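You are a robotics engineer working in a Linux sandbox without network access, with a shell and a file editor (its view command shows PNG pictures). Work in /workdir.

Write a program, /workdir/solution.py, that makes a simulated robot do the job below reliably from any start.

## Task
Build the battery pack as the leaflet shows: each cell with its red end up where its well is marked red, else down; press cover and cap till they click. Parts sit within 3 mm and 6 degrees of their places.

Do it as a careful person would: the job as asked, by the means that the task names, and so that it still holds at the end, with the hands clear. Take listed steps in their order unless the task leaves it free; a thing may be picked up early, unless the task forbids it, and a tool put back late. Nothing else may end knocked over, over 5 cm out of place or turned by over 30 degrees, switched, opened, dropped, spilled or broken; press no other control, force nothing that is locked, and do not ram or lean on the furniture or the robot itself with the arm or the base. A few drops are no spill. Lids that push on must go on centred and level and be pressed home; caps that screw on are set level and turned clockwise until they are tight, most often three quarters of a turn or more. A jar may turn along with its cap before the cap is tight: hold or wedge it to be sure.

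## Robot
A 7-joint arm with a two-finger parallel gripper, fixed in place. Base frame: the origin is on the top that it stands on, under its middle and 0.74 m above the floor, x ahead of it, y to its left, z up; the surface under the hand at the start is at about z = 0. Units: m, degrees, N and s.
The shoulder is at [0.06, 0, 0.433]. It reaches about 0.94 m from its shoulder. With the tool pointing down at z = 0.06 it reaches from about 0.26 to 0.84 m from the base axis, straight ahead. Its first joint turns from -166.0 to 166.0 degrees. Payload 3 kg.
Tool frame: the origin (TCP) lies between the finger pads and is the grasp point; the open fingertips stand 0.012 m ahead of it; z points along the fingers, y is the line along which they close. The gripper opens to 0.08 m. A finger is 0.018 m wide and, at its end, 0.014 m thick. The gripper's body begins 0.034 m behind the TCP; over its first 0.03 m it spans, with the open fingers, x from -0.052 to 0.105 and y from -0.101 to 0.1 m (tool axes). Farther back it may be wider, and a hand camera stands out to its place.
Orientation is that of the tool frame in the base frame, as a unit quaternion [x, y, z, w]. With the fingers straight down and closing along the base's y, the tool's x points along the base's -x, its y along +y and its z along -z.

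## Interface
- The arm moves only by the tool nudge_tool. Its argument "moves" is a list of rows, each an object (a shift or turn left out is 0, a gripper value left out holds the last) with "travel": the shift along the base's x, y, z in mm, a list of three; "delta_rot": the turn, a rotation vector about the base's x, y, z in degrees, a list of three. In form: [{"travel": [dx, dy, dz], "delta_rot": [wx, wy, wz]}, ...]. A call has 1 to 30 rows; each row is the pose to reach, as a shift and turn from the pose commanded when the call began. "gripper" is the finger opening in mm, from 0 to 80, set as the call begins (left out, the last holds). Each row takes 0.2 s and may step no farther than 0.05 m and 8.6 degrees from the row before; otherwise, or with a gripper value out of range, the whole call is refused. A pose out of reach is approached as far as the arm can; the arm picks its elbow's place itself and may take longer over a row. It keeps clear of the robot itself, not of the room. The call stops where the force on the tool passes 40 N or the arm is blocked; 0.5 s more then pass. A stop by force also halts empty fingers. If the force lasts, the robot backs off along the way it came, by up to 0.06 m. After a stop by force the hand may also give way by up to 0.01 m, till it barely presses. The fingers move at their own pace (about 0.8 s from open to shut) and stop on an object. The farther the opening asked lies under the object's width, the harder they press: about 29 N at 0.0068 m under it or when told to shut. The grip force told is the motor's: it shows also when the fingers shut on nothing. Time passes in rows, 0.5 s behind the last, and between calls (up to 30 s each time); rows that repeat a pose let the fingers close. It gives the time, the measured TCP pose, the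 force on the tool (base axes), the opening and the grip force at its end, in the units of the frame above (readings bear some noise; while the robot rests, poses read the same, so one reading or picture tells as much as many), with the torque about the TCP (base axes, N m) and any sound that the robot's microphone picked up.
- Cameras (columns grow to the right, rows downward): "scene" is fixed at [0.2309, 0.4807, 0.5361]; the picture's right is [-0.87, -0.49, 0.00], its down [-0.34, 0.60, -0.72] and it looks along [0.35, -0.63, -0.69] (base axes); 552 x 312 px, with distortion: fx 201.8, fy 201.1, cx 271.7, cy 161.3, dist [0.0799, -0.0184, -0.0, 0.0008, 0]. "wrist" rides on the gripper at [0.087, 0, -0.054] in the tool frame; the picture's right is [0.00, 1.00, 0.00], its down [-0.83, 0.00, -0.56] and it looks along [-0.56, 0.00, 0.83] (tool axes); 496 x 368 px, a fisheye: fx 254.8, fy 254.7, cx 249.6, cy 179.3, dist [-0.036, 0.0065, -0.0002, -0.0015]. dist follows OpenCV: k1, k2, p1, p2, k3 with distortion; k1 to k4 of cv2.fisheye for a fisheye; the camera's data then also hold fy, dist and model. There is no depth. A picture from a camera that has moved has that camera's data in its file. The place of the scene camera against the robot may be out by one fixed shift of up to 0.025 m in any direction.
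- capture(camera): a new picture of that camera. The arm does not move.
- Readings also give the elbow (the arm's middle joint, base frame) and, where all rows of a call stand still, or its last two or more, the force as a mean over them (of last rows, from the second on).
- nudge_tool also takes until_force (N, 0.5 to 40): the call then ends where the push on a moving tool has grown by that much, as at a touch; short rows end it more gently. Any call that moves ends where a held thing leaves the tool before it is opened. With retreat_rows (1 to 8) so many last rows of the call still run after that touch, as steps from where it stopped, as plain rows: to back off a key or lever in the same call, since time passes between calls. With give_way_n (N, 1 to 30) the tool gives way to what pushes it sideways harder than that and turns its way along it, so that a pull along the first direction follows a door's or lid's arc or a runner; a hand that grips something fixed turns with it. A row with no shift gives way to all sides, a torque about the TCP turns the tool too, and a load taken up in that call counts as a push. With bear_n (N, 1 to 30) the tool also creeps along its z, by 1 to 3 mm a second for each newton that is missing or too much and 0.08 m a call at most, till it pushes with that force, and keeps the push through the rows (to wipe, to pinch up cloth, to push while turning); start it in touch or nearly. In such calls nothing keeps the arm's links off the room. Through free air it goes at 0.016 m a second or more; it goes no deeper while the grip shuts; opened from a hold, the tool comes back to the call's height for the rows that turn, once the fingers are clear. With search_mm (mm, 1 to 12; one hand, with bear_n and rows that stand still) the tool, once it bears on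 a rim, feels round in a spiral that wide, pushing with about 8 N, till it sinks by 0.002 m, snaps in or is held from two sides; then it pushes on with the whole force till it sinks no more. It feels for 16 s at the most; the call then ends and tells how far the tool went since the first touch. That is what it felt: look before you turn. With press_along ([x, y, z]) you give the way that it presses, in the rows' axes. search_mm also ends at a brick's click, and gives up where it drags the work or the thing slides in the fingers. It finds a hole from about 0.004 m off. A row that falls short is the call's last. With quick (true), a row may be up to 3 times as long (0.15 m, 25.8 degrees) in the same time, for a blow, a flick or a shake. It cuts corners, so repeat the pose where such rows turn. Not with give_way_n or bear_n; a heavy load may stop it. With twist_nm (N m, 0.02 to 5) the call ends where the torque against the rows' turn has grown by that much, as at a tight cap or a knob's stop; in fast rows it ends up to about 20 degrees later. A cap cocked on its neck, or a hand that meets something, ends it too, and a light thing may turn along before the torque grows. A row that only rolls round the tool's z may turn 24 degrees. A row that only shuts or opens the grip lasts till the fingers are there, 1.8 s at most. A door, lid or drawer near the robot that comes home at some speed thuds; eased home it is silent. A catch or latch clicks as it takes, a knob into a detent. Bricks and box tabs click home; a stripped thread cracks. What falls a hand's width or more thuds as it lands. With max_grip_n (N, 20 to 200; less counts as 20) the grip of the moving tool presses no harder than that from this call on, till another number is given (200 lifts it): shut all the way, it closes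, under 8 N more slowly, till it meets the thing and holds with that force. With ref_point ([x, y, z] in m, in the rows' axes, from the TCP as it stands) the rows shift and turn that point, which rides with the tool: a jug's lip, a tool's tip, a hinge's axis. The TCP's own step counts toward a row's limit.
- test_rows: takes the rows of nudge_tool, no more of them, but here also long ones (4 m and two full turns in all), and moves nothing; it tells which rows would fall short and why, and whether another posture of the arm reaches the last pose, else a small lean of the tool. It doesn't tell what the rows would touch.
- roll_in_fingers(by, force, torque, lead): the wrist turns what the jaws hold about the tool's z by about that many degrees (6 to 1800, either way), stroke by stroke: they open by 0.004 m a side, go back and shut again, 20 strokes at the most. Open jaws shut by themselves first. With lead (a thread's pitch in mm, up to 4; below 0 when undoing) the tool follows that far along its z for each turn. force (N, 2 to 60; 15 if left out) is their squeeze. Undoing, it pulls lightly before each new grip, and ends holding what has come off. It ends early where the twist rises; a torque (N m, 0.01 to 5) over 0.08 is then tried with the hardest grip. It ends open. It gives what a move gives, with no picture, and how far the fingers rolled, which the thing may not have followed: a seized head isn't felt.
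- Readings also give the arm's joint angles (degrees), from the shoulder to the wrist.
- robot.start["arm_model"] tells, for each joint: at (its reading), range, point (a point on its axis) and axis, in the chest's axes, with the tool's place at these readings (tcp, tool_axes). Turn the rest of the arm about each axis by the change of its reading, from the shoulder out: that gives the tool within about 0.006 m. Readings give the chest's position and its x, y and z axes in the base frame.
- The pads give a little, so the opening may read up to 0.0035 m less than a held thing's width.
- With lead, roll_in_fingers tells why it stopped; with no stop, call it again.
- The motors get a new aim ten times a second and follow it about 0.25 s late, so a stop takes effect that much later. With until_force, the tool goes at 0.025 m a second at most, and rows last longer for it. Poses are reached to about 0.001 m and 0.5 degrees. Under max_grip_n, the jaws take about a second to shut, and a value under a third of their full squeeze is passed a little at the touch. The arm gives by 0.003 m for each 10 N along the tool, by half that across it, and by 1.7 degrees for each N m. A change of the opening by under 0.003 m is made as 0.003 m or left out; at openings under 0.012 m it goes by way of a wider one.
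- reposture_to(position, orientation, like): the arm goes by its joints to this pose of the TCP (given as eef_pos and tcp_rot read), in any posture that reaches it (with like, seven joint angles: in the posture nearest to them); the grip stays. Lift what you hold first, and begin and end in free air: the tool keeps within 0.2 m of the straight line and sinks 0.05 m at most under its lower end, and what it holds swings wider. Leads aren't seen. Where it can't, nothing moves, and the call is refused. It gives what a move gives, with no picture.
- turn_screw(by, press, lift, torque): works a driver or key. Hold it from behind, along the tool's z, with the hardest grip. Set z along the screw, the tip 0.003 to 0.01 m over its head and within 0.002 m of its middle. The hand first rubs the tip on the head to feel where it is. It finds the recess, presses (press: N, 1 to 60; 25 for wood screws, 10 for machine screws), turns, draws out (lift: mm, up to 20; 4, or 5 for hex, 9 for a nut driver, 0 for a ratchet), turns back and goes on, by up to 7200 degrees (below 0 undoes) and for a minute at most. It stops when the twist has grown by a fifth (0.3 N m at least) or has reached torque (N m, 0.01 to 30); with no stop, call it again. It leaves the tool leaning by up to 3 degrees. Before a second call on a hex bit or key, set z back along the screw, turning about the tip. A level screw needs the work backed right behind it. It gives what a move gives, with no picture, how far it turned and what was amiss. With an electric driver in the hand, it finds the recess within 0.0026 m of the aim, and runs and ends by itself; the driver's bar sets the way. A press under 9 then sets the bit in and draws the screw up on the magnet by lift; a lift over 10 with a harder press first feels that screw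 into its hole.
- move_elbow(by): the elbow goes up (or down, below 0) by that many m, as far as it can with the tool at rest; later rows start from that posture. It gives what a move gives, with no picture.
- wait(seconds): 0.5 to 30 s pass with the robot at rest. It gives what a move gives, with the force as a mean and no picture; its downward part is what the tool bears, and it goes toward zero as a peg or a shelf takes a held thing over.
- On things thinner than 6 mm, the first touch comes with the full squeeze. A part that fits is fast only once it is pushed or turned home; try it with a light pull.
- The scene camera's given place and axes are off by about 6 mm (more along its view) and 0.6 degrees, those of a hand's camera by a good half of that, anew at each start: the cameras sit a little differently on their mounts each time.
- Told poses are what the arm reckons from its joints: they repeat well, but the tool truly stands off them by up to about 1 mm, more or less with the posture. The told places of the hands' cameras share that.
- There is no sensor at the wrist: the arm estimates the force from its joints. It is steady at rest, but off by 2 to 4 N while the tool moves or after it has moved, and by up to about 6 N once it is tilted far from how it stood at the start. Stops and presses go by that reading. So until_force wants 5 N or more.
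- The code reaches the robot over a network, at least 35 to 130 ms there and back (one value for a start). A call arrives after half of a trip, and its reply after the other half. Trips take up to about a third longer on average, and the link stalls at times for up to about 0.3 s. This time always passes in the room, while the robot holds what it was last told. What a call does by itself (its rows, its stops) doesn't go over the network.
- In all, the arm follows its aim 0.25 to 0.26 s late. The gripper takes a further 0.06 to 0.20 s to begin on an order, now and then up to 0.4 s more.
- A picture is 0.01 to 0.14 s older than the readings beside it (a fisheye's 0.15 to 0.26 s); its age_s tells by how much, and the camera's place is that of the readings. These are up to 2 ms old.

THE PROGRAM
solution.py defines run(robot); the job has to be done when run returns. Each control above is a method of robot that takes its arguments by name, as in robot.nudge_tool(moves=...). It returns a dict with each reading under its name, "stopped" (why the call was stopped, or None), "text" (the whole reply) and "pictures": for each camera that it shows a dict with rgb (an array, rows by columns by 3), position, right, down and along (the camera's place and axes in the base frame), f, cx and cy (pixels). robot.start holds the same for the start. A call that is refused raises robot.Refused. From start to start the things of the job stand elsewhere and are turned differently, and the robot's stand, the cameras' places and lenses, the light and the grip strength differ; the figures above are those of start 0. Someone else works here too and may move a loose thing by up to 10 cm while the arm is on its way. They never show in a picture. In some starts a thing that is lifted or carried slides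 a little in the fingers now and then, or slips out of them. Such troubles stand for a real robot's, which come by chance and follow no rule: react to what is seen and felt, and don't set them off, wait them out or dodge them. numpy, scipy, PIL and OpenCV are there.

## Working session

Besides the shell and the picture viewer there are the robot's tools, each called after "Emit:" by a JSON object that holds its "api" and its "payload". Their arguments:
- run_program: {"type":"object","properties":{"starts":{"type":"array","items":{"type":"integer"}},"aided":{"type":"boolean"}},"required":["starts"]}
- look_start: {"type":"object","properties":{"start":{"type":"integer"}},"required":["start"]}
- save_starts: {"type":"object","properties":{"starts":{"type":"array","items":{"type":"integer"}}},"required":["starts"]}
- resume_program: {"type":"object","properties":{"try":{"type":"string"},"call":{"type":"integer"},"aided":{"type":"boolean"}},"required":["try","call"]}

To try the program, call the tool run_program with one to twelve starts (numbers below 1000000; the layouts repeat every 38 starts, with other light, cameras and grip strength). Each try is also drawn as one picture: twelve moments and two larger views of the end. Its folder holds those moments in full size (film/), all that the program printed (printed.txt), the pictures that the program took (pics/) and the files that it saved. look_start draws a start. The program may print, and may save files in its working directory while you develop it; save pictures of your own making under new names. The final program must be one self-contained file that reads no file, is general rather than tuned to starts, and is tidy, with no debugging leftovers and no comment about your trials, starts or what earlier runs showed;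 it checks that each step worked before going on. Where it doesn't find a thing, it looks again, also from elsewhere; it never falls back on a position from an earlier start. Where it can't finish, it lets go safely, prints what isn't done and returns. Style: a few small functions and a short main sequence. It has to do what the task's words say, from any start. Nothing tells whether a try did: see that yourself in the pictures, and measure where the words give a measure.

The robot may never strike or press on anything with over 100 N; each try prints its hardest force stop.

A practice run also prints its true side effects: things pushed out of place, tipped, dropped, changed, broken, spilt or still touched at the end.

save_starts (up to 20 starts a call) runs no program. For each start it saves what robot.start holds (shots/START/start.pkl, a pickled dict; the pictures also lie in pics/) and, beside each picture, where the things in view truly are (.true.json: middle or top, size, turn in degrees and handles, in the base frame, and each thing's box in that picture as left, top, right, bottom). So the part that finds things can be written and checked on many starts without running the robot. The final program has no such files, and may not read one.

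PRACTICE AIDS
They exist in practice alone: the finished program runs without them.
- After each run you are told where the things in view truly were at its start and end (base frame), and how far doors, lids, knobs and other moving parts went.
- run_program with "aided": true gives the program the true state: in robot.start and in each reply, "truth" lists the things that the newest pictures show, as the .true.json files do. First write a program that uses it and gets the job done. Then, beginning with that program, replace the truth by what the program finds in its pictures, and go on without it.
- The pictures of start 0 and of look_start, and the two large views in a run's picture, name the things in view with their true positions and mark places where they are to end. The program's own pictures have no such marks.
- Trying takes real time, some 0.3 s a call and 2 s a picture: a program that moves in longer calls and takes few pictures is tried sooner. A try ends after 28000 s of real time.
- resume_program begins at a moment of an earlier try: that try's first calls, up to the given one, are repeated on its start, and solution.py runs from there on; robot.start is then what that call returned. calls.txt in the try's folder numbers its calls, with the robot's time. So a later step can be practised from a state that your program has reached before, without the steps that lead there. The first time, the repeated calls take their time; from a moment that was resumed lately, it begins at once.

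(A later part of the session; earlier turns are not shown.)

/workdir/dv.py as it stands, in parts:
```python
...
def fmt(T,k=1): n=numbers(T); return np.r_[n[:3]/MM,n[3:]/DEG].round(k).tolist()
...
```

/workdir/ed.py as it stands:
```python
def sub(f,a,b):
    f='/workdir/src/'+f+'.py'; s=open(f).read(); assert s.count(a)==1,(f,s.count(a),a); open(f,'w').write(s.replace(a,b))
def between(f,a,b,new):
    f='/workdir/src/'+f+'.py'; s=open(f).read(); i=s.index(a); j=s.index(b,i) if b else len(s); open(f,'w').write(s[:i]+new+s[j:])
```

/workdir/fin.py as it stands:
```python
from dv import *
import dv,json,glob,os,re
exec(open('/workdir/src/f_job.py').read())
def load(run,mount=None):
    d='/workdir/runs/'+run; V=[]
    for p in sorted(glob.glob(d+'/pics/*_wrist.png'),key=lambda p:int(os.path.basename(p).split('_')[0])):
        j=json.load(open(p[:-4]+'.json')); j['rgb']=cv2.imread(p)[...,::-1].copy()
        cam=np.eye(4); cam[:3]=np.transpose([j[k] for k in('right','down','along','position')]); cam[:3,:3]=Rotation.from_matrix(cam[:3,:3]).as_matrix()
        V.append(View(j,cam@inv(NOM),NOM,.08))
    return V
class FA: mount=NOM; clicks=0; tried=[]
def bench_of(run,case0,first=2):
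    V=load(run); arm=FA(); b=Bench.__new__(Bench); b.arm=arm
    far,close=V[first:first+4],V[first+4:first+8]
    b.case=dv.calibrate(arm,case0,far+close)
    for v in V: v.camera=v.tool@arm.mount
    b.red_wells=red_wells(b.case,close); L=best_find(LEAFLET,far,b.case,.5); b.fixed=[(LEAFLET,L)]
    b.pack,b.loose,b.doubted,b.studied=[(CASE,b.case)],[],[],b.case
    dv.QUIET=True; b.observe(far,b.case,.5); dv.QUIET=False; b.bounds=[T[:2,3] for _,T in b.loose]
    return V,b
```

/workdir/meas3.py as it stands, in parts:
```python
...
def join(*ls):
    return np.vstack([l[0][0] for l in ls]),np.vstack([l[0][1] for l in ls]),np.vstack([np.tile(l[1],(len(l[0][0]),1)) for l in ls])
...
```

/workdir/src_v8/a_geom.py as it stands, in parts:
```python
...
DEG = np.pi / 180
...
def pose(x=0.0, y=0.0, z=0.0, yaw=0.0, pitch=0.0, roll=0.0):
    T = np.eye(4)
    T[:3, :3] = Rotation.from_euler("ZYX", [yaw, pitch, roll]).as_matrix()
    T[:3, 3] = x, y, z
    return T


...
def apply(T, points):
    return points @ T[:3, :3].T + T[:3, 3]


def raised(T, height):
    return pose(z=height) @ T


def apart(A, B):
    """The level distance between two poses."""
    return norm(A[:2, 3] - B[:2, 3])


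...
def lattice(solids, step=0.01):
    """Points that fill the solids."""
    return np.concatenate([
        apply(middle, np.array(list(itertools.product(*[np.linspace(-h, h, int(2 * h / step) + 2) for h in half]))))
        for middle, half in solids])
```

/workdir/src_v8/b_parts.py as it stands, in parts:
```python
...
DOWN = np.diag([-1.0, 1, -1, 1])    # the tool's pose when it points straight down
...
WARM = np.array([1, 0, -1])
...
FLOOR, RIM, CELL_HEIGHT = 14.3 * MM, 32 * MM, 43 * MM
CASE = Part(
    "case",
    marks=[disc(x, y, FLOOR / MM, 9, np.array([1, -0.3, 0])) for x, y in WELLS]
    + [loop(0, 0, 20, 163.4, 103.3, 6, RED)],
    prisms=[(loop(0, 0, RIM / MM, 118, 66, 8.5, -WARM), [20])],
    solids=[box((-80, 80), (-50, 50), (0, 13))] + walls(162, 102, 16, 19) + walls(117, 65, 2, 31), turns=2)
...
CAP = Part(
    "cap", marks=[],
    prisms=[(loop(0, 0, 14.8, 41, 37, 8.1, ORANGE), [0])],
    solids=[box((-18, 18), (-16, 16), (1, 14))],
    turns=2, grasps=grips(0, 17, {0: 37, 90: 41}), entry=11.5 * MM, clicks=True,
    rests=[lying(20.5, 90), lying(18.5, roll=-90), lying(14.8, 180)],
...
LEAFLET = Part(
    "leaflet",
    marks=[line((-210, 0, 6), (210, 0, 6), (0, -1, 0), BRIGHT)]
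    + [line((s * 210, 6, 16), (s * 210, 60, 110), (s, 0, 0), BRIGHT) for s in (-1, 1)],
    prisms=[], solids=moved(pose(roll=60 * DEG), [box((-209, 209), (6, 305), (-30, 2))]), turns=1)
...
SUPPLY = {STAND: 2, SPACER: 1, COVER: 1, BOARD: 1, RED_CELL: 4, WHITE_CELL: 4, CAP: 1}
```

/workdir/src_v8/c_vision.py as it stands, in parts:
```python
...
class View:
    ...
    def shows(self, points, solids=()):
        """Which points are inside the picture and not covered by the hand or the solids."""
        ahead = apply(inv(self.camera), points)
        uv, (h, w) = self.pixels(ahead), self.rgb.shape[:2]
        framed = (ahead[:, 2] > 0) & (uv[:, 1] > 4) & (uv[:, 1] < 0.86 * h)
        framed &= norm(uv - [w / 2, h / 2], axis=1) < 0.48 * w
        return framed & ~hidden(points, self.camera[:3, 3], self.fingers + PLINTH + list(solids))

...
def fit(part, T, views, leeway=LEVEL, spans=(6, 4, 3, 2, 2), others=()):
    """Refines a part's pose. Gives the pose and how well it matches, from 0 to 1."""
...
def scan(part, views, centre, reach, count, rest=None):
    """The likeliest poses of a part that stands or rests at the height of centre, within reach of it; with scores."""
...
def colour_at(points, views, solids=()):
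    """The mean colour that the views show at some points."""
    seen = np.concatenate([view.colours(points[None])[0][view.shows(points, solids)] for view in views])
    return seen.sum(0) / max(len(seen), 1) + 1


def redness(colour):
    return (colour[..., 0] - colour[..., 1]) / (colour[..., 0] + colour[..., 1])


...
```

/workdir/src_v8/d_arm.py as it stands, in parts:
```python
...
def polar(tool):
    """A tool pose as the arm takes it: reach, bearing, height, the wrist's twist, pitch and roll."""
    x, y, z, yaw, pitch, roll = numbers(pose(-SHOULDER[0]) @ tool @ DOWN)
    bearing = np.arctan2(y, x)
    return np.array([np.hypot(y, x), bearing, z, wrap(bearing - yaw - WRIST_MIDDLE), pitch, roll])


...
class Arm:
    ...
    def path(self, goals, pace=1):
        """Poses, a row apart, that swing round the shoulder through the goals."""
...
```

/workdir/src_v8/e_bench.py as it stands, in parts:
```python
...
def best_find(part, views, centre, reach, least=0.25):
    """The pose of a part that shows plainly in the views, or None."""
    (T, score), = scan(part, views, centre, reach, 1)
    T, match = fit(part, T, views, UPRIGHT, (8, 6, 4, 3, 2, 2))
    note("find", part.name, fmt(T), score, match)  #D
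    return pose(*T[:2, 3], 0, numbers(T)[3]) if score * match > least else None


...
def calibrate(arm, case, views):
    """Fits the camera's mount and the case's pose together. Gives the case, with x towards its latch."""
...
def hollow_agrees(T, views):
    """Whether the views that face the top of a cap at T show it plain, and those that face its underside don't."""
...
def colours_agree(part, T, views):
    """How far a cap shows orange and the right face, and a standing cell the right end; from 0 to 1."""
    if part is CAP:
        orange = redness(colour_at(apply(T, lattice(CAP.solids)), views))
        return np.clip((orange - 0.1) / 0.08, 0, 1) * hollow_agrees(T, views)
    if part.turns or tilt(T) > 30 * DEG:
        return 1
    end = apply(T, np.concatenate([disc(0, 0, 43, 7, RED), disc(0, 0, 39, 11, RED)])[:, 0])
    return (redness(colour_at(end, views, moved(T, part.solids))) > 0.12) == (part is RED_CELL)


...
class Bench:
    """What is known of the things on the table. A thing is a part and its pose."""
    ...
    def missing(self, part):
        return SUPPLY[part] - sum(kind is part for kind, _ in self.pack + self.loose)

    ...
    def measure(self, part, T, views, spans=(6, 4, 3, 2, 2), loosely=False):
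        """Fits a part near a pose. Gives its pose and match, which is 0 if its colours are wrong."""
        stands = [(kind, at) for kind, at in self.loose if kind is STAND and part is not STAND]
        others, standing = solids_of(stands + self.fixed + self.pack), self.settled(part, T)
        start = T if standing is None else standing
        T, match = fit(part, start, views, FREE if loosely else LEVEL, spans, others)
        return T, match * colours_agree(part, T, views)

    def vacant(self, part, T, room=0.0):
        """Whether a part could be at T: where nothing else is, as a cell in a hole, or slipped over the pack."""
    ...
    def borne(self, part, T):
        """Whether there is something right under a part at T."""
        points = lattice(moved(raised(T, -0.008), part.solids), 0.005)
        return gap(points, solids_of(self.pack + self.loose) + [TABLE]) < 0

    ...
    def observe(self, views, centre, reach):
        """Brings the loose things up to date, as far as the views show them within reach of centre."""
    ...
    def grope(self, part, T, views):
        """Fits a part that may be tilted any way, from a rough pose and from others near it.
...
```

```bash
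cd /workdir && python verify.py 050 262:0.467:-0.114:-45 263:0.411:0.249:0 264:0.460:0.199:0 265:0.461:0.199:0 266:0.411:0.249:0 267:0.461:0.199:0 && cp v/verify.png v/verify_a.png && python verify.py 050 268:0.461:0.199:0 269:0.199:-0.361:-90 270:0.461:0.149:0 271:0.361:0.249:0 272:0.461:0.199:0 273:0.310:-0.042:-135; cat events.py
```

```text
262 12
263 12
264 12
265 12
266 12
267 12
268 12
269 12
270 12
271 12
272 12
273 12
import sys,json,glob,os,numpy as np,cv2
rows=[]
for d in sys.argv[1:]:
    d='runs/'+d
    pics=sorted(glob.glob(d+'/pics/*_wrist.png'),key=lambda p:int(os.path.basename(p).split('_')[0]))
    z=[]
    for p in pics:
        j=json.load(open(p[:-4]+'.json')); R=np.array([j['right'],j['down'],j['along']]).T
        Rt=R@np.array([[0,1,0],[-.83,0,-.56],[-.56,0,.83]]); z.append(np.array(j['position'])-Rt@[0.087,0,-0.054])
    z=np.array(z); ev=[i for i in range(8,len(z)-2) if np.ptp(z[i:i+3],axis=0).max()<0.012 and abs(z[i,2]-0.16)<0.07]
    ev=[i for i in ev if i-1 not in ev]
    print(d,ev,open(d+'/printed.txt').read().replace('Trying again, as the','').replace('\n',' '))
    for i in ev:
        ims=[]
        for k in (i-2,i-1,i+1):
            im=cv2.resize(cv2.imread(pics[k]),None,fx=0.45,fy=0.45,interpolation=cv2.INTER_AREA); cv2.putText(im,d[-3:]+'/'+os.path.basename(pics[k])[:3],(2,14),0,0.5,(0,255,255),1); ims.append(im)
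        rows.append(np.hstack(ims))
if len(rows)%2: rows.append(0*rows[0])
cv2.imwrite('v/m.png',np.vstack([np.hstack(rows[i:i+2]) for i in range(0,len(rows),2)]))
```

View /workdir/v/verify_a.png

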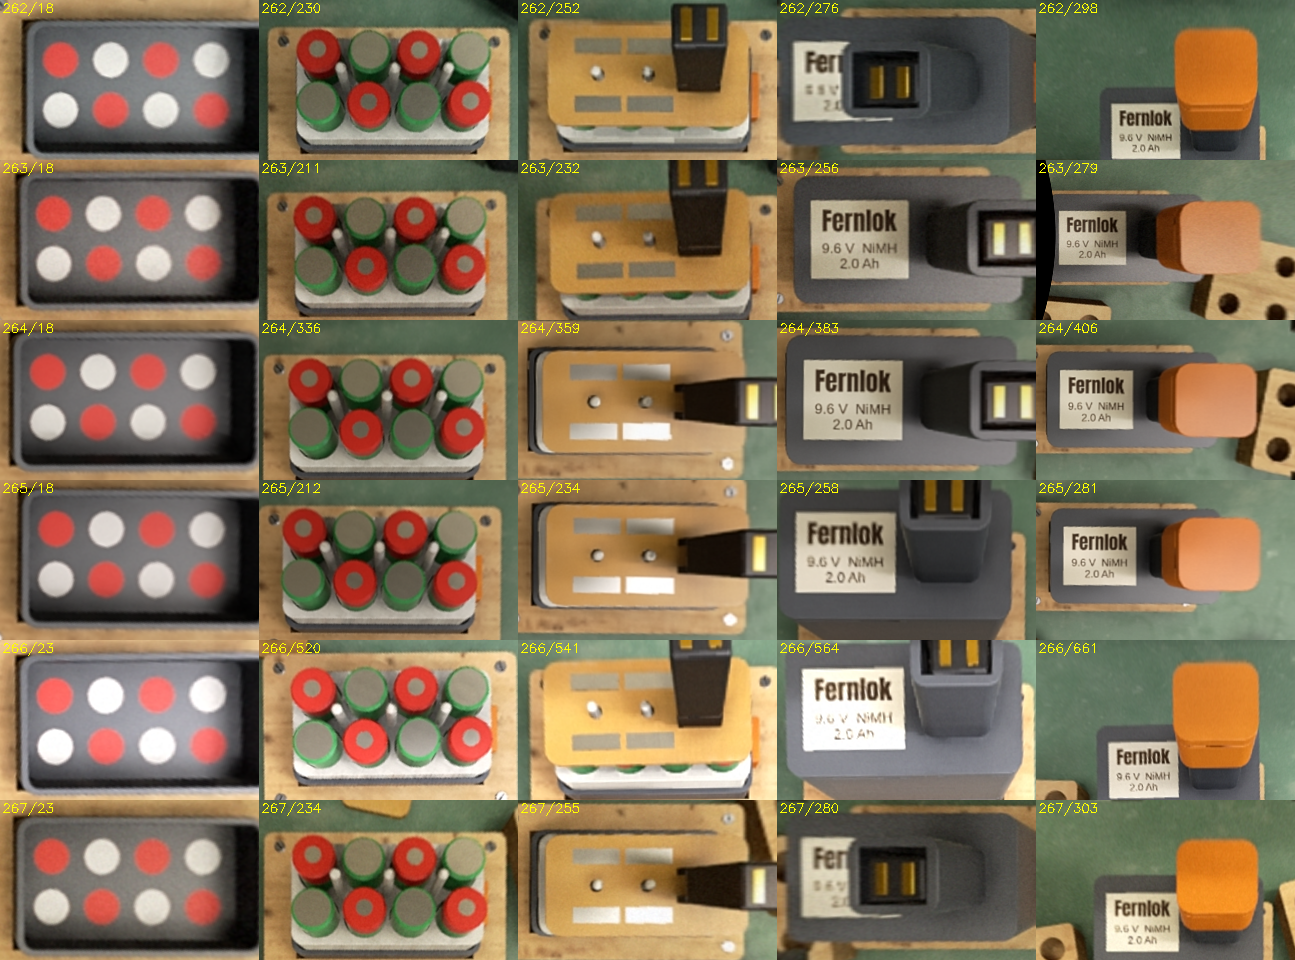

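View /workdir/v/verify.png

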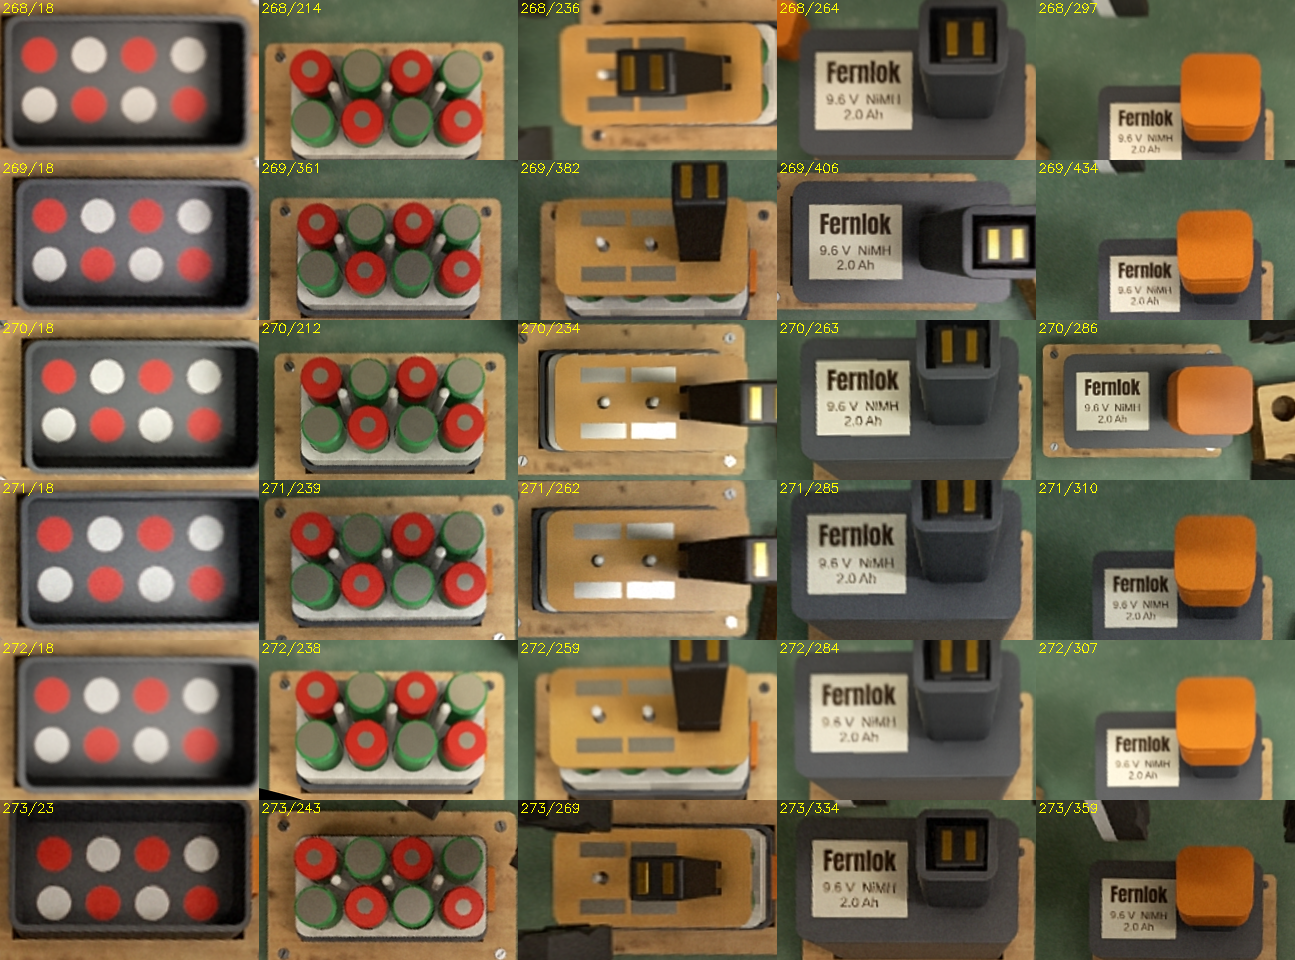

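```bash
cd /workdir && python events.py 050_start266
```

```text
runs/050_start266 [41, 44, 58, 61, 65, 76, 91, 94, 107, 112, 148, 152, 156]  white-up cell slipped from the fingers.  hand met something. solution.py:960: UserWarning: Gimbal lock detected. Setting third angle to zero since it is not possible to uniquely determine all angles.   reach, bearing = polar(spot)[:2]  white-up cell is not where it was seen.  white-up cell slipped from the fingers.  white-up cell slipped from the fingers.  hand met something over the white-up cell.  cap is not where it was seen.  cap is not where it was seen.  cap is not where it was seen. The battery pack is built. 
```

View /workdir/v/m.png

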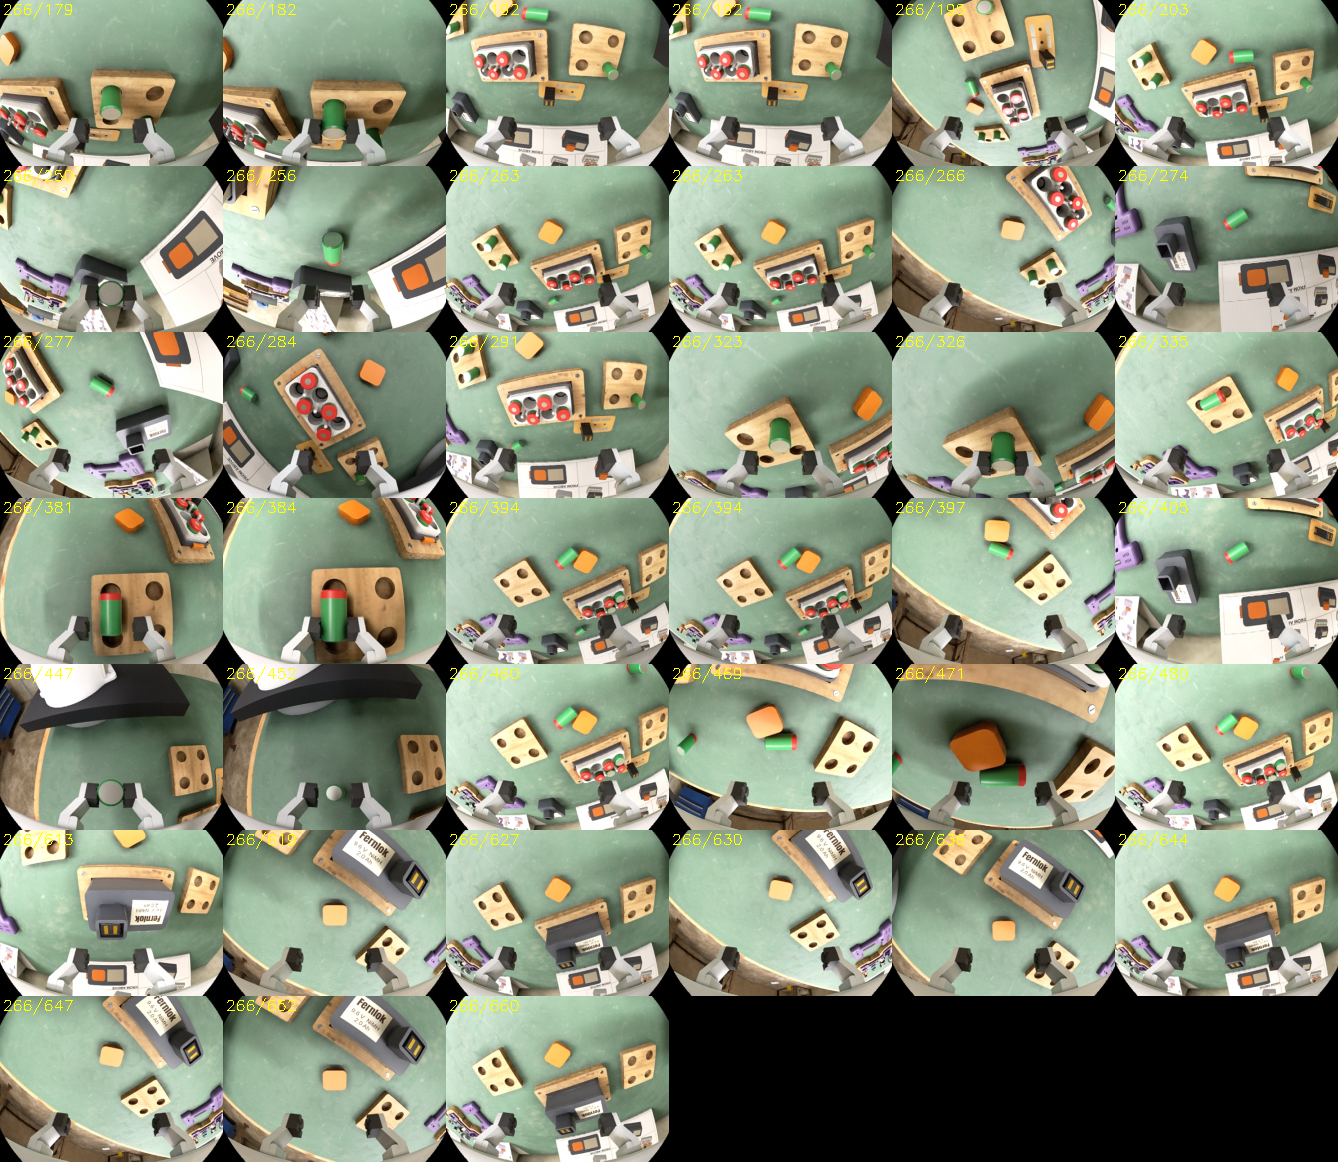

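```bash
cd /workdir && cat > t59.py <<'EOF'
from fin import *
run='050_start266'
names=[os.path.basename(p)[:3] for p in sorted(glob.glob('runs/'+run+'/pics/*_wrist.png'),key=lambda p:int(os.path.basename(p).split('_')[0]))]
V,b=bench_of(run,pose(.411,.25,0,0),first=3)
print([(k.name,fmt(T,0)[:4]) for k,T in b.loose if k is CAP])
for i in range(143,len(V)):
    v=V[i]; out=[]
    if not v.shows(np.array([[.411,.143,.015]]))[0]: continue
    for T,s in scan(CAP,[v],pose(.411,.143),.05,1):
        for Tq in (T,T@pose(yaw=np.pi/2)):
            Tf,m=fit(CAP,Tq,[v]); 
            orange=redness(colour_at(apply(Tf,lattice(CAP.solids)),[v]))
            out.append((fmt(Tf,0)[:4],round(m,2)))
        print(i,names[i],fmt(v.tool,0)[:3],round(float(s),2),out,round(float(orange),2),hollow_agrees(Tf,[v]),colour_at(apply(Tf,np.array([[0,0,.0148]])),[v]).round())
EOF
python t59.py
```

```text
calib [1.5, -3.8, 5.4, 0.4, -0.1, 0.1] [408.9, 251.0, 0.0, 0.2, 0.0, 0.0] 0.80
find leaflet [352.0, 482.0, 0.8, -0.1, 0.0, 0.0] 0.83 1.00
[]
144 604 [437.0, 249.0, 185.0] 0.57 [([409.0, 145.0, 0.0, 34.0], np.float64(1.0)), ([411.0, 145.0, -0.0, 124.0], np.float64(0.65))] 0.09 True [255. 212. 118.]
147 619 [409.0, 144.0, 128.0] 0.74 [([409.0, 145.0, 0.0, 136.0], np.float64(0.38)), ([409.0, 145.0, 0.0, -145.0], np.float64(0.91))] 0.09 True [255. 217. 142.]
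148 624 [408.0, 145.0, 160.0] 0.91 [([409.0, 144.0, -0.0, 35.0], np.float64(1.0)), ([406.0, 145.0, 0.0, 124.0], np.float64(0.69))] 0.26 True [247. 140.  49.]
149 627 [409.0, 145.0, 160.0] 0.84 [([409.0, 145.0, -0.0, 35.0], np.float64(0.96)), ([409.0, 148.0, 0.0, 125.0], np.float64(0.68))] 0.14 True [256. 192.  93.]
150 630 [409.0, 145.0, 160.0] 0.71 [([409.0, 145.0, 0.0, 34.0], np.float64(0.93)), ([406.0, 146.0, 0.0, 124.0], np.float64(0.5))] 0.07 True [256. 226. 151.]
151 636 [409.0, 145.0, 133.0] 0.85 [([409.0, 145.0, 0.0, 35.0], np.float64(0.88)), ([409.0, 145.0, 0.0, 135.0], np.float64(0.32))] 0.12 True [256. 202. 126.]
152 641 [409.0, 146.0, 160.0] 0.9 [([408.0, 144.0, -0.0, 35.0], np.float64(0.96)), ([406.0, 145.0, 0.0, 123.0], np.float64(0.72))] 0.26 True [243. 138.  47.]
153 644 [409.0, 147.0, 160.0] 0.82 [([409.0, 145.0, 0.0, 34.0], np.float64(0.95)), ([409.0, 148.0, 0.0, 125.0], np.float64(0.68))] 0.11 True [255. 204.  98.]
154 647 [410.0, 146.0, 160.0] 0.73 [([406.0, 146.0, 0.0, 124.0], np.float64(0.46)), ([409.0, 145.0, 0.0, -145.0], np.float64(0.95))] 0.08 True [256. 221. 149.]
155 652 [409.0, 146.0, 133.0] 0.77 [([409.0, 145.0, 0.0, 35.0], np.float64(0.86)), ([410.0, 148.0, 0.0, 125.0], np.float64(0.43))] 0.1 True [256. 207. 136.]
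156 657 [409.0, 147.0, 160.0] 0.91 [([409.0, 144.0, -0.0, 35.0], np.float64(0.93)), ([406.0, 145.0, 0.0, 124.0], np.float64(0.66))] 0.25 True [256. 150.  52.]
157 660 [408.0, 147.0, 160.0] 0.81 [([409.0, 146.0, 0.0, 34.0], np.float64(0.95)), ([409.0, 148.0, 0.0, 125.0], np.float64(0.71))] 0.11 True [256. 205.  99.]
158 663 [409.0, 147.0, 160.0] 0.72 [([409.0, 145.0, -0.0, 136.0], np.float64(0.39)), ([409.0, 145.0, 0.0, -145.0], np.float64(0.95))] 0.08 True [256. 221. 149.]
159 668 [209.0, 351.0, 270.0] 0.49 [([408.0, 147.0, 0.0, 130.0], np.float64(0.54)), ([408.0, 146.0, -0.0, -146.0], np.float64(0.88))] 0.05 True [256. 242. 180.]
160 671 [292.0, 235.0, 270.0] 0.56 [([411.0, 144.0, 0.0, 124.0], np.float64(0.64)), ([414.0, 143.0, 0.0, -145.0], np.float64(0.57))] 0.05 True [255. 229. 173.]
161 674 [609.0, 153.0, 270.0] 0.82 [([408.0, 145.0, -0.0, 34.0], np.float64(0.79)), ([406.0, 146.0, -0.0, 124.0], np.float64(0.64))] 0.2 True [255. 161.  64.]
162 677 [565.0, 324.0, 270.0] 0.52 [([404.0, 144.0, 0.0, 126.0], np.float64(0.5)), ([405.0, 140.0, 0.0, -145.0], np.float64(0.63))] 0.04 True [1. 1. 1.]
164 684 [292.0, 234.0, 270.0] 0.83 [([409.0, 144.0, -0.0, 33.0], np.float64(0.75)), ([413.0, 142.0, -0.0, 124.0], np.float64(0.42))] 0.19 True [255. 163.  90.]
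165 687 [609.0, 153.0, 270.0] 0.75 [([407.0, 145.0, -0.0, 34.0], np.float64(0.98)), ([404.0, 145.0, -0.0, 124.0], np.float64(0.68))] 0.26 True [244. 137.  39.]
166 690 [564.0, 325.0, 270.0] 0.71 [([408.0, 144.0, 0.0, 35.0], np.float64(0.95)), ([403.0, 139.0, -0.0, 127.0], np.float64(0.41))] 0.2 True [255. 159.  76.]
167 696 [408.0, 145.0, 133.0] 0.82 [([411.0, 145.0, -0.0, 123.0], np.float64(0.47)), ([408.0, 146.0, -0.0, -145.0], np.float64(0.96))] 0.16 True [256. 191.  81.]
168 698 [409.0, 146.0, 39.0] 0.76 [([408.0, 147.0, 0.0, 34.0], np.float64(0.77)), ([408.0, 147.0, 0.0, 113.0], np.float64(0.31))] 0.23 True [254. 148.  45.]
169 701 [408.0, 147.0, 17.0] 0.68 [([408.0, 144.0, 0.0, 125.0], np.float64(0.56)), ([408.0, 147.0, 0.0, -147.0], np.float64(0.75))] 0.28 True [159.  91.  44.]
```

```bash
cd /workdir && python - <<'EOF'
from ed import *
sub('e_bench','''        orange = redness(colour_at(apply(T, lattice(CAP.solids)), views))
        return np.clip((orange - 0.1) / 0.08, 0, 1) * hollow_agrees(T, views)
''','''        colour = colour_at(apply(T, lattice(CAP.solids)), views)
        bleached = colour[0] > 245 and colour @ WARM > 60   # in glare, orange can't be told from wood
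        return np.clip((redness(colour) - 0.1) / 0.08, 0.75 * bleached, 1) * hollow_agrees(T, views)
''')
EOF
cat > t60.py <<'EOF'
from fin import *
run='050_start266'
V,b=bench_of(run,pose(.411,.25,0,0),first=3)
print([(k.name,fmt(T,0)[:4]) for k,T in b.loose if k is CAP])
T0=pose(.4085,.145,0,35*DEG)
for idx in ([144],[147],[148,149,150],[151],[155],[159,160,161,162],[167],[168],[169]):
    vs=[V[i] for i in idx]; T,m=b.measure(CAP,T0,vs)
    print(idx,fmt(T,0)[:4],round(float(m),2),colour_at(apply(T,lattice(CAP.solids)),vs).round())
# false finds: everything that is not the cap
sp=raised(b.case,FLOOR)
b.loose=[(k,T) for k,T in b.loose if k is not CAP]
for idx in ([3,4,5,6],[41,42,43],[58,59,60],[91,92,93],[148,149,150],[159,160,161,162]):
    vs=[V[i] for i in idx]; c=pose(*np.mean([v.tool[:2,3] for v in vs],0)); reach=.55 if len(idx)==4 else .2
    scans=[scan(CAP,vs,pose(*c[:2,3],z),reach,5) for z in np.arange(0,.11,.015)]
    G=[T for T,_ in sorted(itertools.chain(*scans),key=lambda g:-g[1])]
    G=[T for T in G if apart(T,T0)>.03][:14]
    out=[]
    for Tg in G:
        T,m,me=b.grope(CAP,Tg,vs)
        if me>.5 and apart(T,T0)>.03: out.append((fmt(T,0)[:3],round(float(m),2),round(float(me),2),b.vacant(CAP,T,-.002),b.borne(CAP,T)))
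    print(idx,out)
EOF
python t60.py
```

```text
calib [1.5, -3.8, 5.4, 0.4, -0.1, 0.1] [408.9, 251.0, 0.0, 0.2, 0.0, 0.0] 0.80
find leaflet [352.0, 482.0, 0.8, -0.1, 0.0, 0.0] 0.83 1.00
[]
[144] [409.0, 145.0, 0.0, 34.0] 0.75 [251. 207. 115.]
[147] [409.0, 145.0, 0.0, 35.0] 0.0 [238. 201. 132.]
[148, 149, 150] [409.0, 145.0, 0.0, 34.0] 0.59 [237. 173.  92.]
[151] [409.0, 145.0, 0.0, 35.0] 0.66 [245. 190. 117.]
[155] [409.0, 145.0, 0.0, 35.0] 0.09 [237. 190. 125.]
[159, 160, 161, 162] [409.0, 145.0, 0.0, 34.0] 0.01 [233. 190. 124.]
[167] [408.0, 146.0, -0.0, 35.0] 0.72 [248. 181.  76.]
[168] [408.0, 147.0, 0.0, 34.0] 0.79 [239. 147.  47.]
[169] [408.0, 147.0, 0.0, 33.0] 0.75 [212. 120.  45.]
[3, 4, 5, 6] [([478.0, 512.0, 46.0], 1.0, 1.72, np.False_, np.False_), ([481.0, 484.0, 57.0], 0.61, 1.05, np.True_, np.False_), ([479.0, 486.0, 56.0], 0.62, 1.07, np.True_, np.False_), ([481.0, 484.0, 57.0], 0.64, 1.1, np.True_, np.False_), ([478.0, 491.0, 51.0], 0.64, 1.11, np.True_, np.False_)]
[41, 42, 43] []
[58, 59, 60] []
[91, 92, 93] [([364.0, 278.0, 31.0], 0.56, 0.96, np.False_, np.True_)]
[148, 149, 150] []
[159, 160, 161, 162] [([481.0, 483.0, 65.0], 0.72, 1.25, np.True_, np.False_), ([481.0, 486.0, 70.0], 0.72, 1.24, np.True_, np.False_), ([482.0, 482.0, 67.0], 0.71, 1.22, np.True_, np.False_), ([481.0, 483.0, 64.0], 0.69, 1.19, np.True_, np.False_), ([482.0, 482.0, 67.0], 0.74, 1.28, np.True_, np.False_), ([482.0, 482.0, 67.0], 0.72, 1.24, np.True_, np.False_)]
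```

```bash
cd /workdir && python - <<'EOF'
from ed import *
sub('e_bench','''        colour = colour_at(apply(T, lattice(CAP.solids)), views)
        bleached = colour[0] > 245 and colour @ WARM > 60   # in glare, orange can't be told from wood
''','''        colour = colour_at(apply(T, lattice(CAP.solids) * [0.8, 0.8, 1]), views)
        bleached = colour[0] > 240 and colour @ WARM > 60   # in glare, orange can't be told from wood
''')
EOF
sed -i 's/colour_at(apply(T,lattice(CAP.solids)),vs)/colour_at(apply(T,lattice(CAP.solids)*[.8,.8,1]),vs)/; s/if me>.5 and apart(T,T0)>.03:/if me>.5 and apart(T,T0)>.03 and T[1,3]<.46:/' t60.py; python t60.py
```

```text
calib [1.5, -3.8, 5.4, 0.4, -0.1, 0.1] [408.9, 251.0, 0.0, 0.2, 0.0, 0.0] 0.80
find leaflet [352.0, 482.0, 0.8, -0.1, 0.0, 0.0] 0.83 1.00
[]
[144] [409.0, 145.0, 0.0, 34.0] 0.75 [255. 210. 115.]
[147] [409.0, 145.0, 0.0, 35.0] 0.68 [256. 217. 142.]
[148, 149, 150] [409.0, 145.0, 0.0, 34.0] 0.64 [252. 185.  97.]
[151] [409.0, 145.0, 0.0, 35.0] 0.66 [255. 198. 120.]
[155] [409.0, 145.0, 0.0, 35.0] 0.64 [256. 207. 135.]
[159, 160, 161, 162] [409.0, 145.0, 0.0, 34.0] 0.65 [251. 208. 135.]
[167] [408.0, 146.0, -0.0, 35.0] 0.72 [254. 187.  78.]
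[168] [408.0, 147.0, 0.0, 34.0] 0.79 [247. 157.  53.]
[169] [408.0, 147.0, 0.0, 33.0] 0.75 [215. 121.  43.]
[3, 4, 5, 6] []
[41, 42, 43] []
[58, 59, 60] []
[91, 92, 93] [([364.0, 278.0, 31.0], 0.56, 0.96, np.False_, np.True_)]
[148, 149, 150] []
[159, 160, 161, 162] []
```

```bash
cd /workdir && nproc && cat > t61.py <<'EOF'
from fin import *
import multiprocessing as mp, collections
def one(run):
    dv.QUIET=True; V=load(run); k=1; case=None
    while case is None and k<8:
        case=best_find(CASE,[V[k]],pose(*V[k].tool[:2,3]),.45); k+=1
    # the survey starts at the first view at z 0.27
    k=next(i for i,v in enumerate(V) if i>1 and abs(v.tool[2,3]-.27)<.01)
    case=best_find(CASE,V[k:k+4],case,.15,.1); arm=FA(); b=Bench.__new__(Bench); b.arm=arm
    far,close=V[k:k+4],V[k+4:k+8]
    b.case=dv.calibrate(arm,case,far+close)
    b.fixed=[(LEAFLET,best_find(LEAFLET,far,b.case,.5))]; b.pack,b.loose,b.doubted=[(CASE,b.case)],[],[]
    b.observe(far,b.case,.5)
    miss={p.name:b.missing(p) for p in SUPPLY if b.missing(p)}
    caps=[(fmt(T,0)[:4],round(float(b.measure(CAP,T,far)[1]),2)) for p,T in b.loose if p is CAP]
    return run[4:],miss,[c[1] for c in caps]
if __name__=='__main__':
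    runs=[os.path.basename(r) for r in sorted(glob.glob('runs/04[0159]_start*')+glob.glob('runs/050_start*')) if '045_start233' not in r]
    with mp.Pool(4) as P: R=P.map(one,runs)
    print([r for r in R if r[1] or min(r[2],default=0)<.75]); print(len(R))
EOF
OMP_NUM_THREADS=1 OPENBLAS_NUM_THREADS=1 timeout 560 python t61.py
```

```text
2
```

```bash
cd /workdir && sed -i 's/    with mp.Pool(4) as P: R=P.map(one,runs)/    R=[]\n    for r in runs[int(sys.argv[1])::2]:\n        t=time.time(); R.append(one(r)); print(R[-1],round(time.time()-t),file=sys.stderr,flush=True)/' t61.py; pkill -f t61.py; export OMP_NUM_THREADS=1 OPENBLAS_NUM_THREADS=1; (timeout 550 python t61.py 0 2>e0.txt & timeout 550 python t61.py 1 2>e1.txt; wait); tail -2 e0.txt e1.txt; wc -l e0.txt e1.txt
```

```text
  20 e0.txt
  21 e1.txt
  41 totaltail: option used in invalid context -- 2
```

```bash
cd /workdir && cat e0.txt e1.txt | sort | tr '\n' ' ' | sed "s/('start//g; s/', / /g; s/{}, //g"
```

```text
210 [0.92]) 28 211 [0.67]) 31 212 [0.91]) 28 213 [0.89]) 29 214 [0.89]) 27 215 [0.94]) 25 216 {'white-up cell': 1}, [0.84]) 23 217 {'white-up cell': 1}, [0.96]) 23 218 [0.95]) 23 219 {'white-up cell': 1}, [0.85]) 25 220 [0.89]) 26 221 [0.84]) 26 222 {'cap': -1}, [0.95, 0.42]) 26 223 [0.91]) 26 224 [0.88]) 26 225 [0.84]) 26 226 {'white-up cell': 2}, [0.87]) 26 227 [0.89]) 26 228 [0.79]) 27 229 [0.84]) 26 230 [0.89]) 26 231 [0.96]) 26 232 [0.92]) 26 234 {'white-up cell': 1}, [0.9]) 27 235 [0.77]) 30 236 [0.87]) 25 237 {'white-up cell': 2}, [0.74]) 22 248 {'white-up cell': 1}, [0.89]) 23 250 {'white-up cell': 1}, [0.87]) 24 251 [0.9]) 24 252 {'white-up cell': 1}, [0.83]) 25 253 {'white-up cell': 1}, [0.85]) 27 254 [0.64]) 26 255 {'white-up cell': 1}, [0.96]) 25 256 {'white-up cell': 1}, [0.68]) 27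 257 {'white-up cell': 1}, [0.82]) 26 258 {'white-up cell': 1}, [0.91]) 28 259 [0.86]) 29 260 {'white-up cell': 1}, [0.96]) 32 261 [0.87]) 28 263 [0.83]) 27 
```

```bash
cd /workdir && cat > t62.py <<'EOF'
from t61 import *
import t61
def two(run):
    dv.QUIET=True; V=load(run); k=1; case=None
    while case is None and k<8:
        case=best_find(CASE,[V[k]],pose(*V[k].tool[:2,3]),.45); k+=1
    k=next(i for i,v in enumerate(V) if i>1 and abs(v.tool[2,3]-.27)<.01)
    case=best_find(CASE,V[k:k+4],case,.15,.1); arm=FA(); b=Bench.__new__(Bench); b.arm=arm
    far,close=V[k:k+4],V[k+4:k+8]
    b.case=dv.calibrate(arm,case,far+close)
    b.fixed=[(LEAFLET,best_find(LEAFLET,far,b.case,.5))]; b.pack,b.loose,b.doubted=[(CASE,b.case)],[],[]
    b.observe(far,b.case,.5)
    print(run,'leaflet',fmt(b.fixed[0][1],0)[:4])
    for T,s in scan(CAP,far,b.case,.5,3):
        for Tq in (T,T@pose(yaw=np.pi/2)):
            Tf,m=fit(CAP,Tq,far); print(fmt(Tf,0)[:4],round(float(s),2),round(m,2),colour_at(apply(Tf,lattice(CAP.solids)*[.8,.8,1]),far).round(),hollow_agrees(Tf,far),round(float(b.measure(CAP,Tq,far)[1]),2))
    print([fmt(T,0) for p,T in b.loose if p is CAP])
for r in ('041_start222','050_start266'): two(r)
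EOF
python t62.py
```

```text
041_start222 leaflet [235.0, 455.0, 0.0, -1.0]
[-17.0, 409.0, -0.0, 121.0] 0.86 0.46 [192.  95.  17.] True 0.46
[-18.0, 409.0, -0.0, -141.0] 0.86 0.95 [195.  97.  17.] True 0.95
[98.0, 377.0, -0.0, 168.0] 0.63 0.42 [159. 112.  57.] False 0.0
[96.0, 376.0, -0.0, -102.0] 0.63 0.51 [159. 113.  59.] False 0.0
[95.0, 367.0, -0.0, 167.0] 0.63 0.37 [159. 112.  56.] False 0.0
[94.0, 369.0, -0.0, -104.0] 0.63 0.5 [159. 112.  58.] False 0.0
[[-18.0, 409.0, 0.0, -141.0, 0.0, 0.0], [95.0, 364.0, 15.0, -15.0, 0.0, 180.0]]
050_start266 leaflet [352.0, 482.0, 0.0, -0.0]
[203.0, 211.0, 0.0, 88.0] 0.54 0.54 [204. 131.  99.] False 0.0
[205.0, 208.0, 0.0, 178.0] 0.54 0.57 [205. 132. 100.] False 0.0
[269.0, 335.0, 0.0, 171.0] 0.51 0.45 [228. 186. 119.] True 0.01
[267.0, 338.0, 0.0, -98.0] 0.51 0.48 [229. 188. 122.] True 0.0
[472.0, 533.0, 0.0, -0.0] 0.51 0.39 [232. 152.  92.] True 0.0
[472.0, 533.0, 0.0, 80.0] 0.51 0.25 [231. 152.  92.] True 0.0
[]
```

```bash
cd /workdir && ls runs/050_start266/pics | grep wrist.png | sed -n 48,66p | tr '\n' ' '; cat > t63.py <<'EOF'
from fin import *
V=load('050_start266')
ims=[]
for i in range(47,63):
    print(i,fmt(V[i].tool@DOWN,0))
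for i in (52,53,54,55,56,57):
    im=cv2.resize(V[i].lens['rgb'][:,:,::-1],None,fx=.85,fy=.85,interpolation=cv2.INTER_AREA); cv2.putText(im,str(i),(2,14),0,.5,(0,255,255),1); ims.append(im)
cv2.imwrite('v/m.png',np.vstack([np.hstack(ims[:3]),np.hstack(ims[3:])]))
EOF
python t63.py; n=$(grep capture runs/050_start266/calls.txt | sed -n 55p | cut -d' ' -f1); sed -n "$((n+1)),$((n+22))p" runs/050_start266/calls.txt | tr '\n' ';'
```

```text
214_wrist.png 216_wrist.png 219_wrist.png 223_wrist.png 228_wrist.png 234_wrist.png 236_wrist.png 239_wrist.png 244_wrist.png 250_wrist.png 256_wrist.png 260_wrist.png 263_wrist.png 266_wrist.png 271_wrist.png 274_wrist.png 277_wrist.png 284_wrist.png 288_wrist.png 47 [346.0, 173.0, 98.0, 78.0, -0.0, 0.0]
48 [347.0, 173.0, 39.0, 78.0, -0.0, 0.0]
49 [346.0, 173.0, 16.0, 80.0, 0.0, 0.0]
50 [493.0, 381.0, 101.0, 61.0, 0.0, 0.0]
51 [493.0, 381.0, 67.0, 61.0, 0.0, 0.0]
52 [479.0, 385.0, 101.0, -30.0, -30.0, 0.0]
53 [479.0, 385.0, 39.0, -30.0, -30.0, 0.0]
54 [478.0, 385.0, 16.0, -30.0, -30.0, 0.0]
55 [272.0, 86.0, 121.0, 0.0, 60.0, 1.0]
56 [501.0, 375.0, 129.0, 30.0, -11.0, 0.0]
57 [500.0, 374.0, 71.0, 30.0, -23.0, -0.0]
58 [391.0, 137.0, 160.0, 177.0, -0.0, 0.0]
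59 [392.0, 137.0, 160.0, 67.0, -0.0, 0.0]
60 [393.0, 137.0, 159.0, -43.0, -0.0, 0.0]
61 [533.0, 391.0, 160.0, -165.0, -0.0, 0.0]
62 [533.0, 392.0, 160.0, 85.0, -0.0, 0.0]
213 385.9 s nudge_tool;214 387.1 s nudge_tool;215 387.8 s test_rows;216 392.4 s nudge_tool;217 394.6 s nudge_tool;218 394.7 s capture;219 399.8 s nudge_tool;220 400.9 s nudge_tool;221 402.1 s nudge_tool;222 403.4 s nudge_tool;223 403.5 s capture;224 404.1 s test_rows;225 408.7 s nudge_tool;226 410.3 s nudge_tool;227 410.5 s capture;228 410.6 s test_rows;229 415.2 s nudge_tool;230 415.3 s capture;231 415.4 s test_rows;232 420.1 s nudge_tool;233 420.2 s capture;234 422.5 s test_rows;
```

View /workdir/v/m.png

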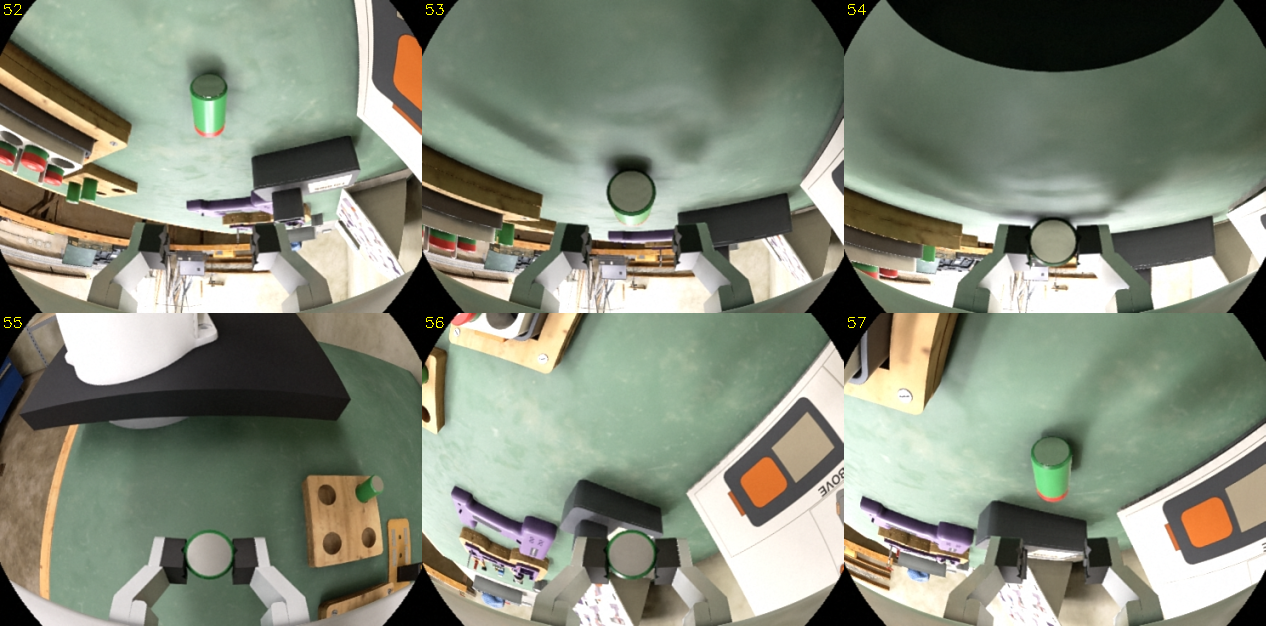

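```bash
cd /workdir && cat > t64.py <<'EOF'
from fin import *
run='050_start273'; V=load(run)
caps=[0]+[int(l.split()[0]) for l in open('runs/'+run+'/calls.txt') if l[0].isdigit() and l.split()[3]=='capture']
sel=[i for i,c in enumerate(caps) if 265<=c<=335]
for i in sel: print(i,caps[i],fmt(V[i].tool@DOWN,0),(polar(V[i].tool)[[0,3]]*[1000,1/DEG]).round())
print(''.join(l.strip()+';' for l in open('runs/'+run+'/calls.txt') if l[0].isdigit() and 269<=int(l.split()[0])<=300).replace(' s nudge_tool','n').replace(' s test_rows','t').replace(' s capture','C'))
ims=[]
for i in sel[1:9]:
    im=cv2.resize(V[i].lens['rgb'][:,:,::-1],None,fx=.62,fy=.62,interpolation=cv2.INTER_AREA); cv2.putText(im,str(i),(2,14),0,.5,(0,255,255),1); ims.append(im)
cv2.imwrite('v/m.png',np.vstack([np.hstack(ims[:4]),np.hstack(ims[4:])]))
EOF
python t64.py
```

```text
61 265 [292.0, -60.0, 103.0, 45.0, 15.0, 0.0] [239. -15.]
62 269 [292.0, -61.0, 149.0, 45.0, 15.0, 0.0] [239. -15.]
63 278 [260.0, -255.0, 148.0, -129.0, 15.0, -0.0] [324. 122.]
64 280 [259.0, -254.0, 90.0, -129.0, 15.0, -0.0] [323. 123.]
65 283 [260.0, -254.0, 68.0, -129.0, 15.0, -0.0] [323. 122.]
66 290 [474.0, 132.0, 184.0, 60.0, 14.0, -1.0] [434.   2.]
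67 295 [474.0, 132.0, 118.0, 60.0, 14.0, -1.0] [434.   2.]
68 298 [408.0, -92.0, 160.0, 140.0, -0.0, -0.0] [ 360. -110.]
69 301 [409.0, -92.0, 160.0, 30.0, -0.0, -1.0] [361.   0.]
70 304 [408.0, -93.0, 160.0, -80.0, -0.0, 0.0] [360. 110.]
71 309 [474.0, 131.0, 148.0, -30.0, 15.0, -0.0] [434.  93.]
72 311 [474.0, 131.0, 90.0, -30.0, 15.0, -0.0] [434.  93.]
73 314 [474.0, 131.0, 68.0, -30.0, 15.0, -0.0] [434.  92.]
74 318 [292.0, -61.0, 184.0, -45.0, 15.0, -1.0] [240.  75.]
75 330 [291.0, -62.0, 107.0, -45.0, 15.0, -0.0] [239.  75.]
76 334 [291.0, -62.0, 151.0, -45.0, 15.0, -0.0] [240.  76.]
269 398.6C;270 399.8n;271 401.8n;272 402.9 s reposture_to;273 402.9t;274 403.0t;275 403.1t;276 408.1n;277 410.0n;278 410.1C;279 413.9n;280 414.0C;281 415.8n;282 417.1n;283 417.2C;284 417.3t;285 422.0n;286 425.2n;287 426.2n;288 427.3t;289 431.5n;290 431.6C;291 436.8n;292 438.1n;293 439.2n;294 440.4n;295 440.5C;296 441.0t;297 444.7n;298 444.8C;299 444.9t;300 449.5n;
```

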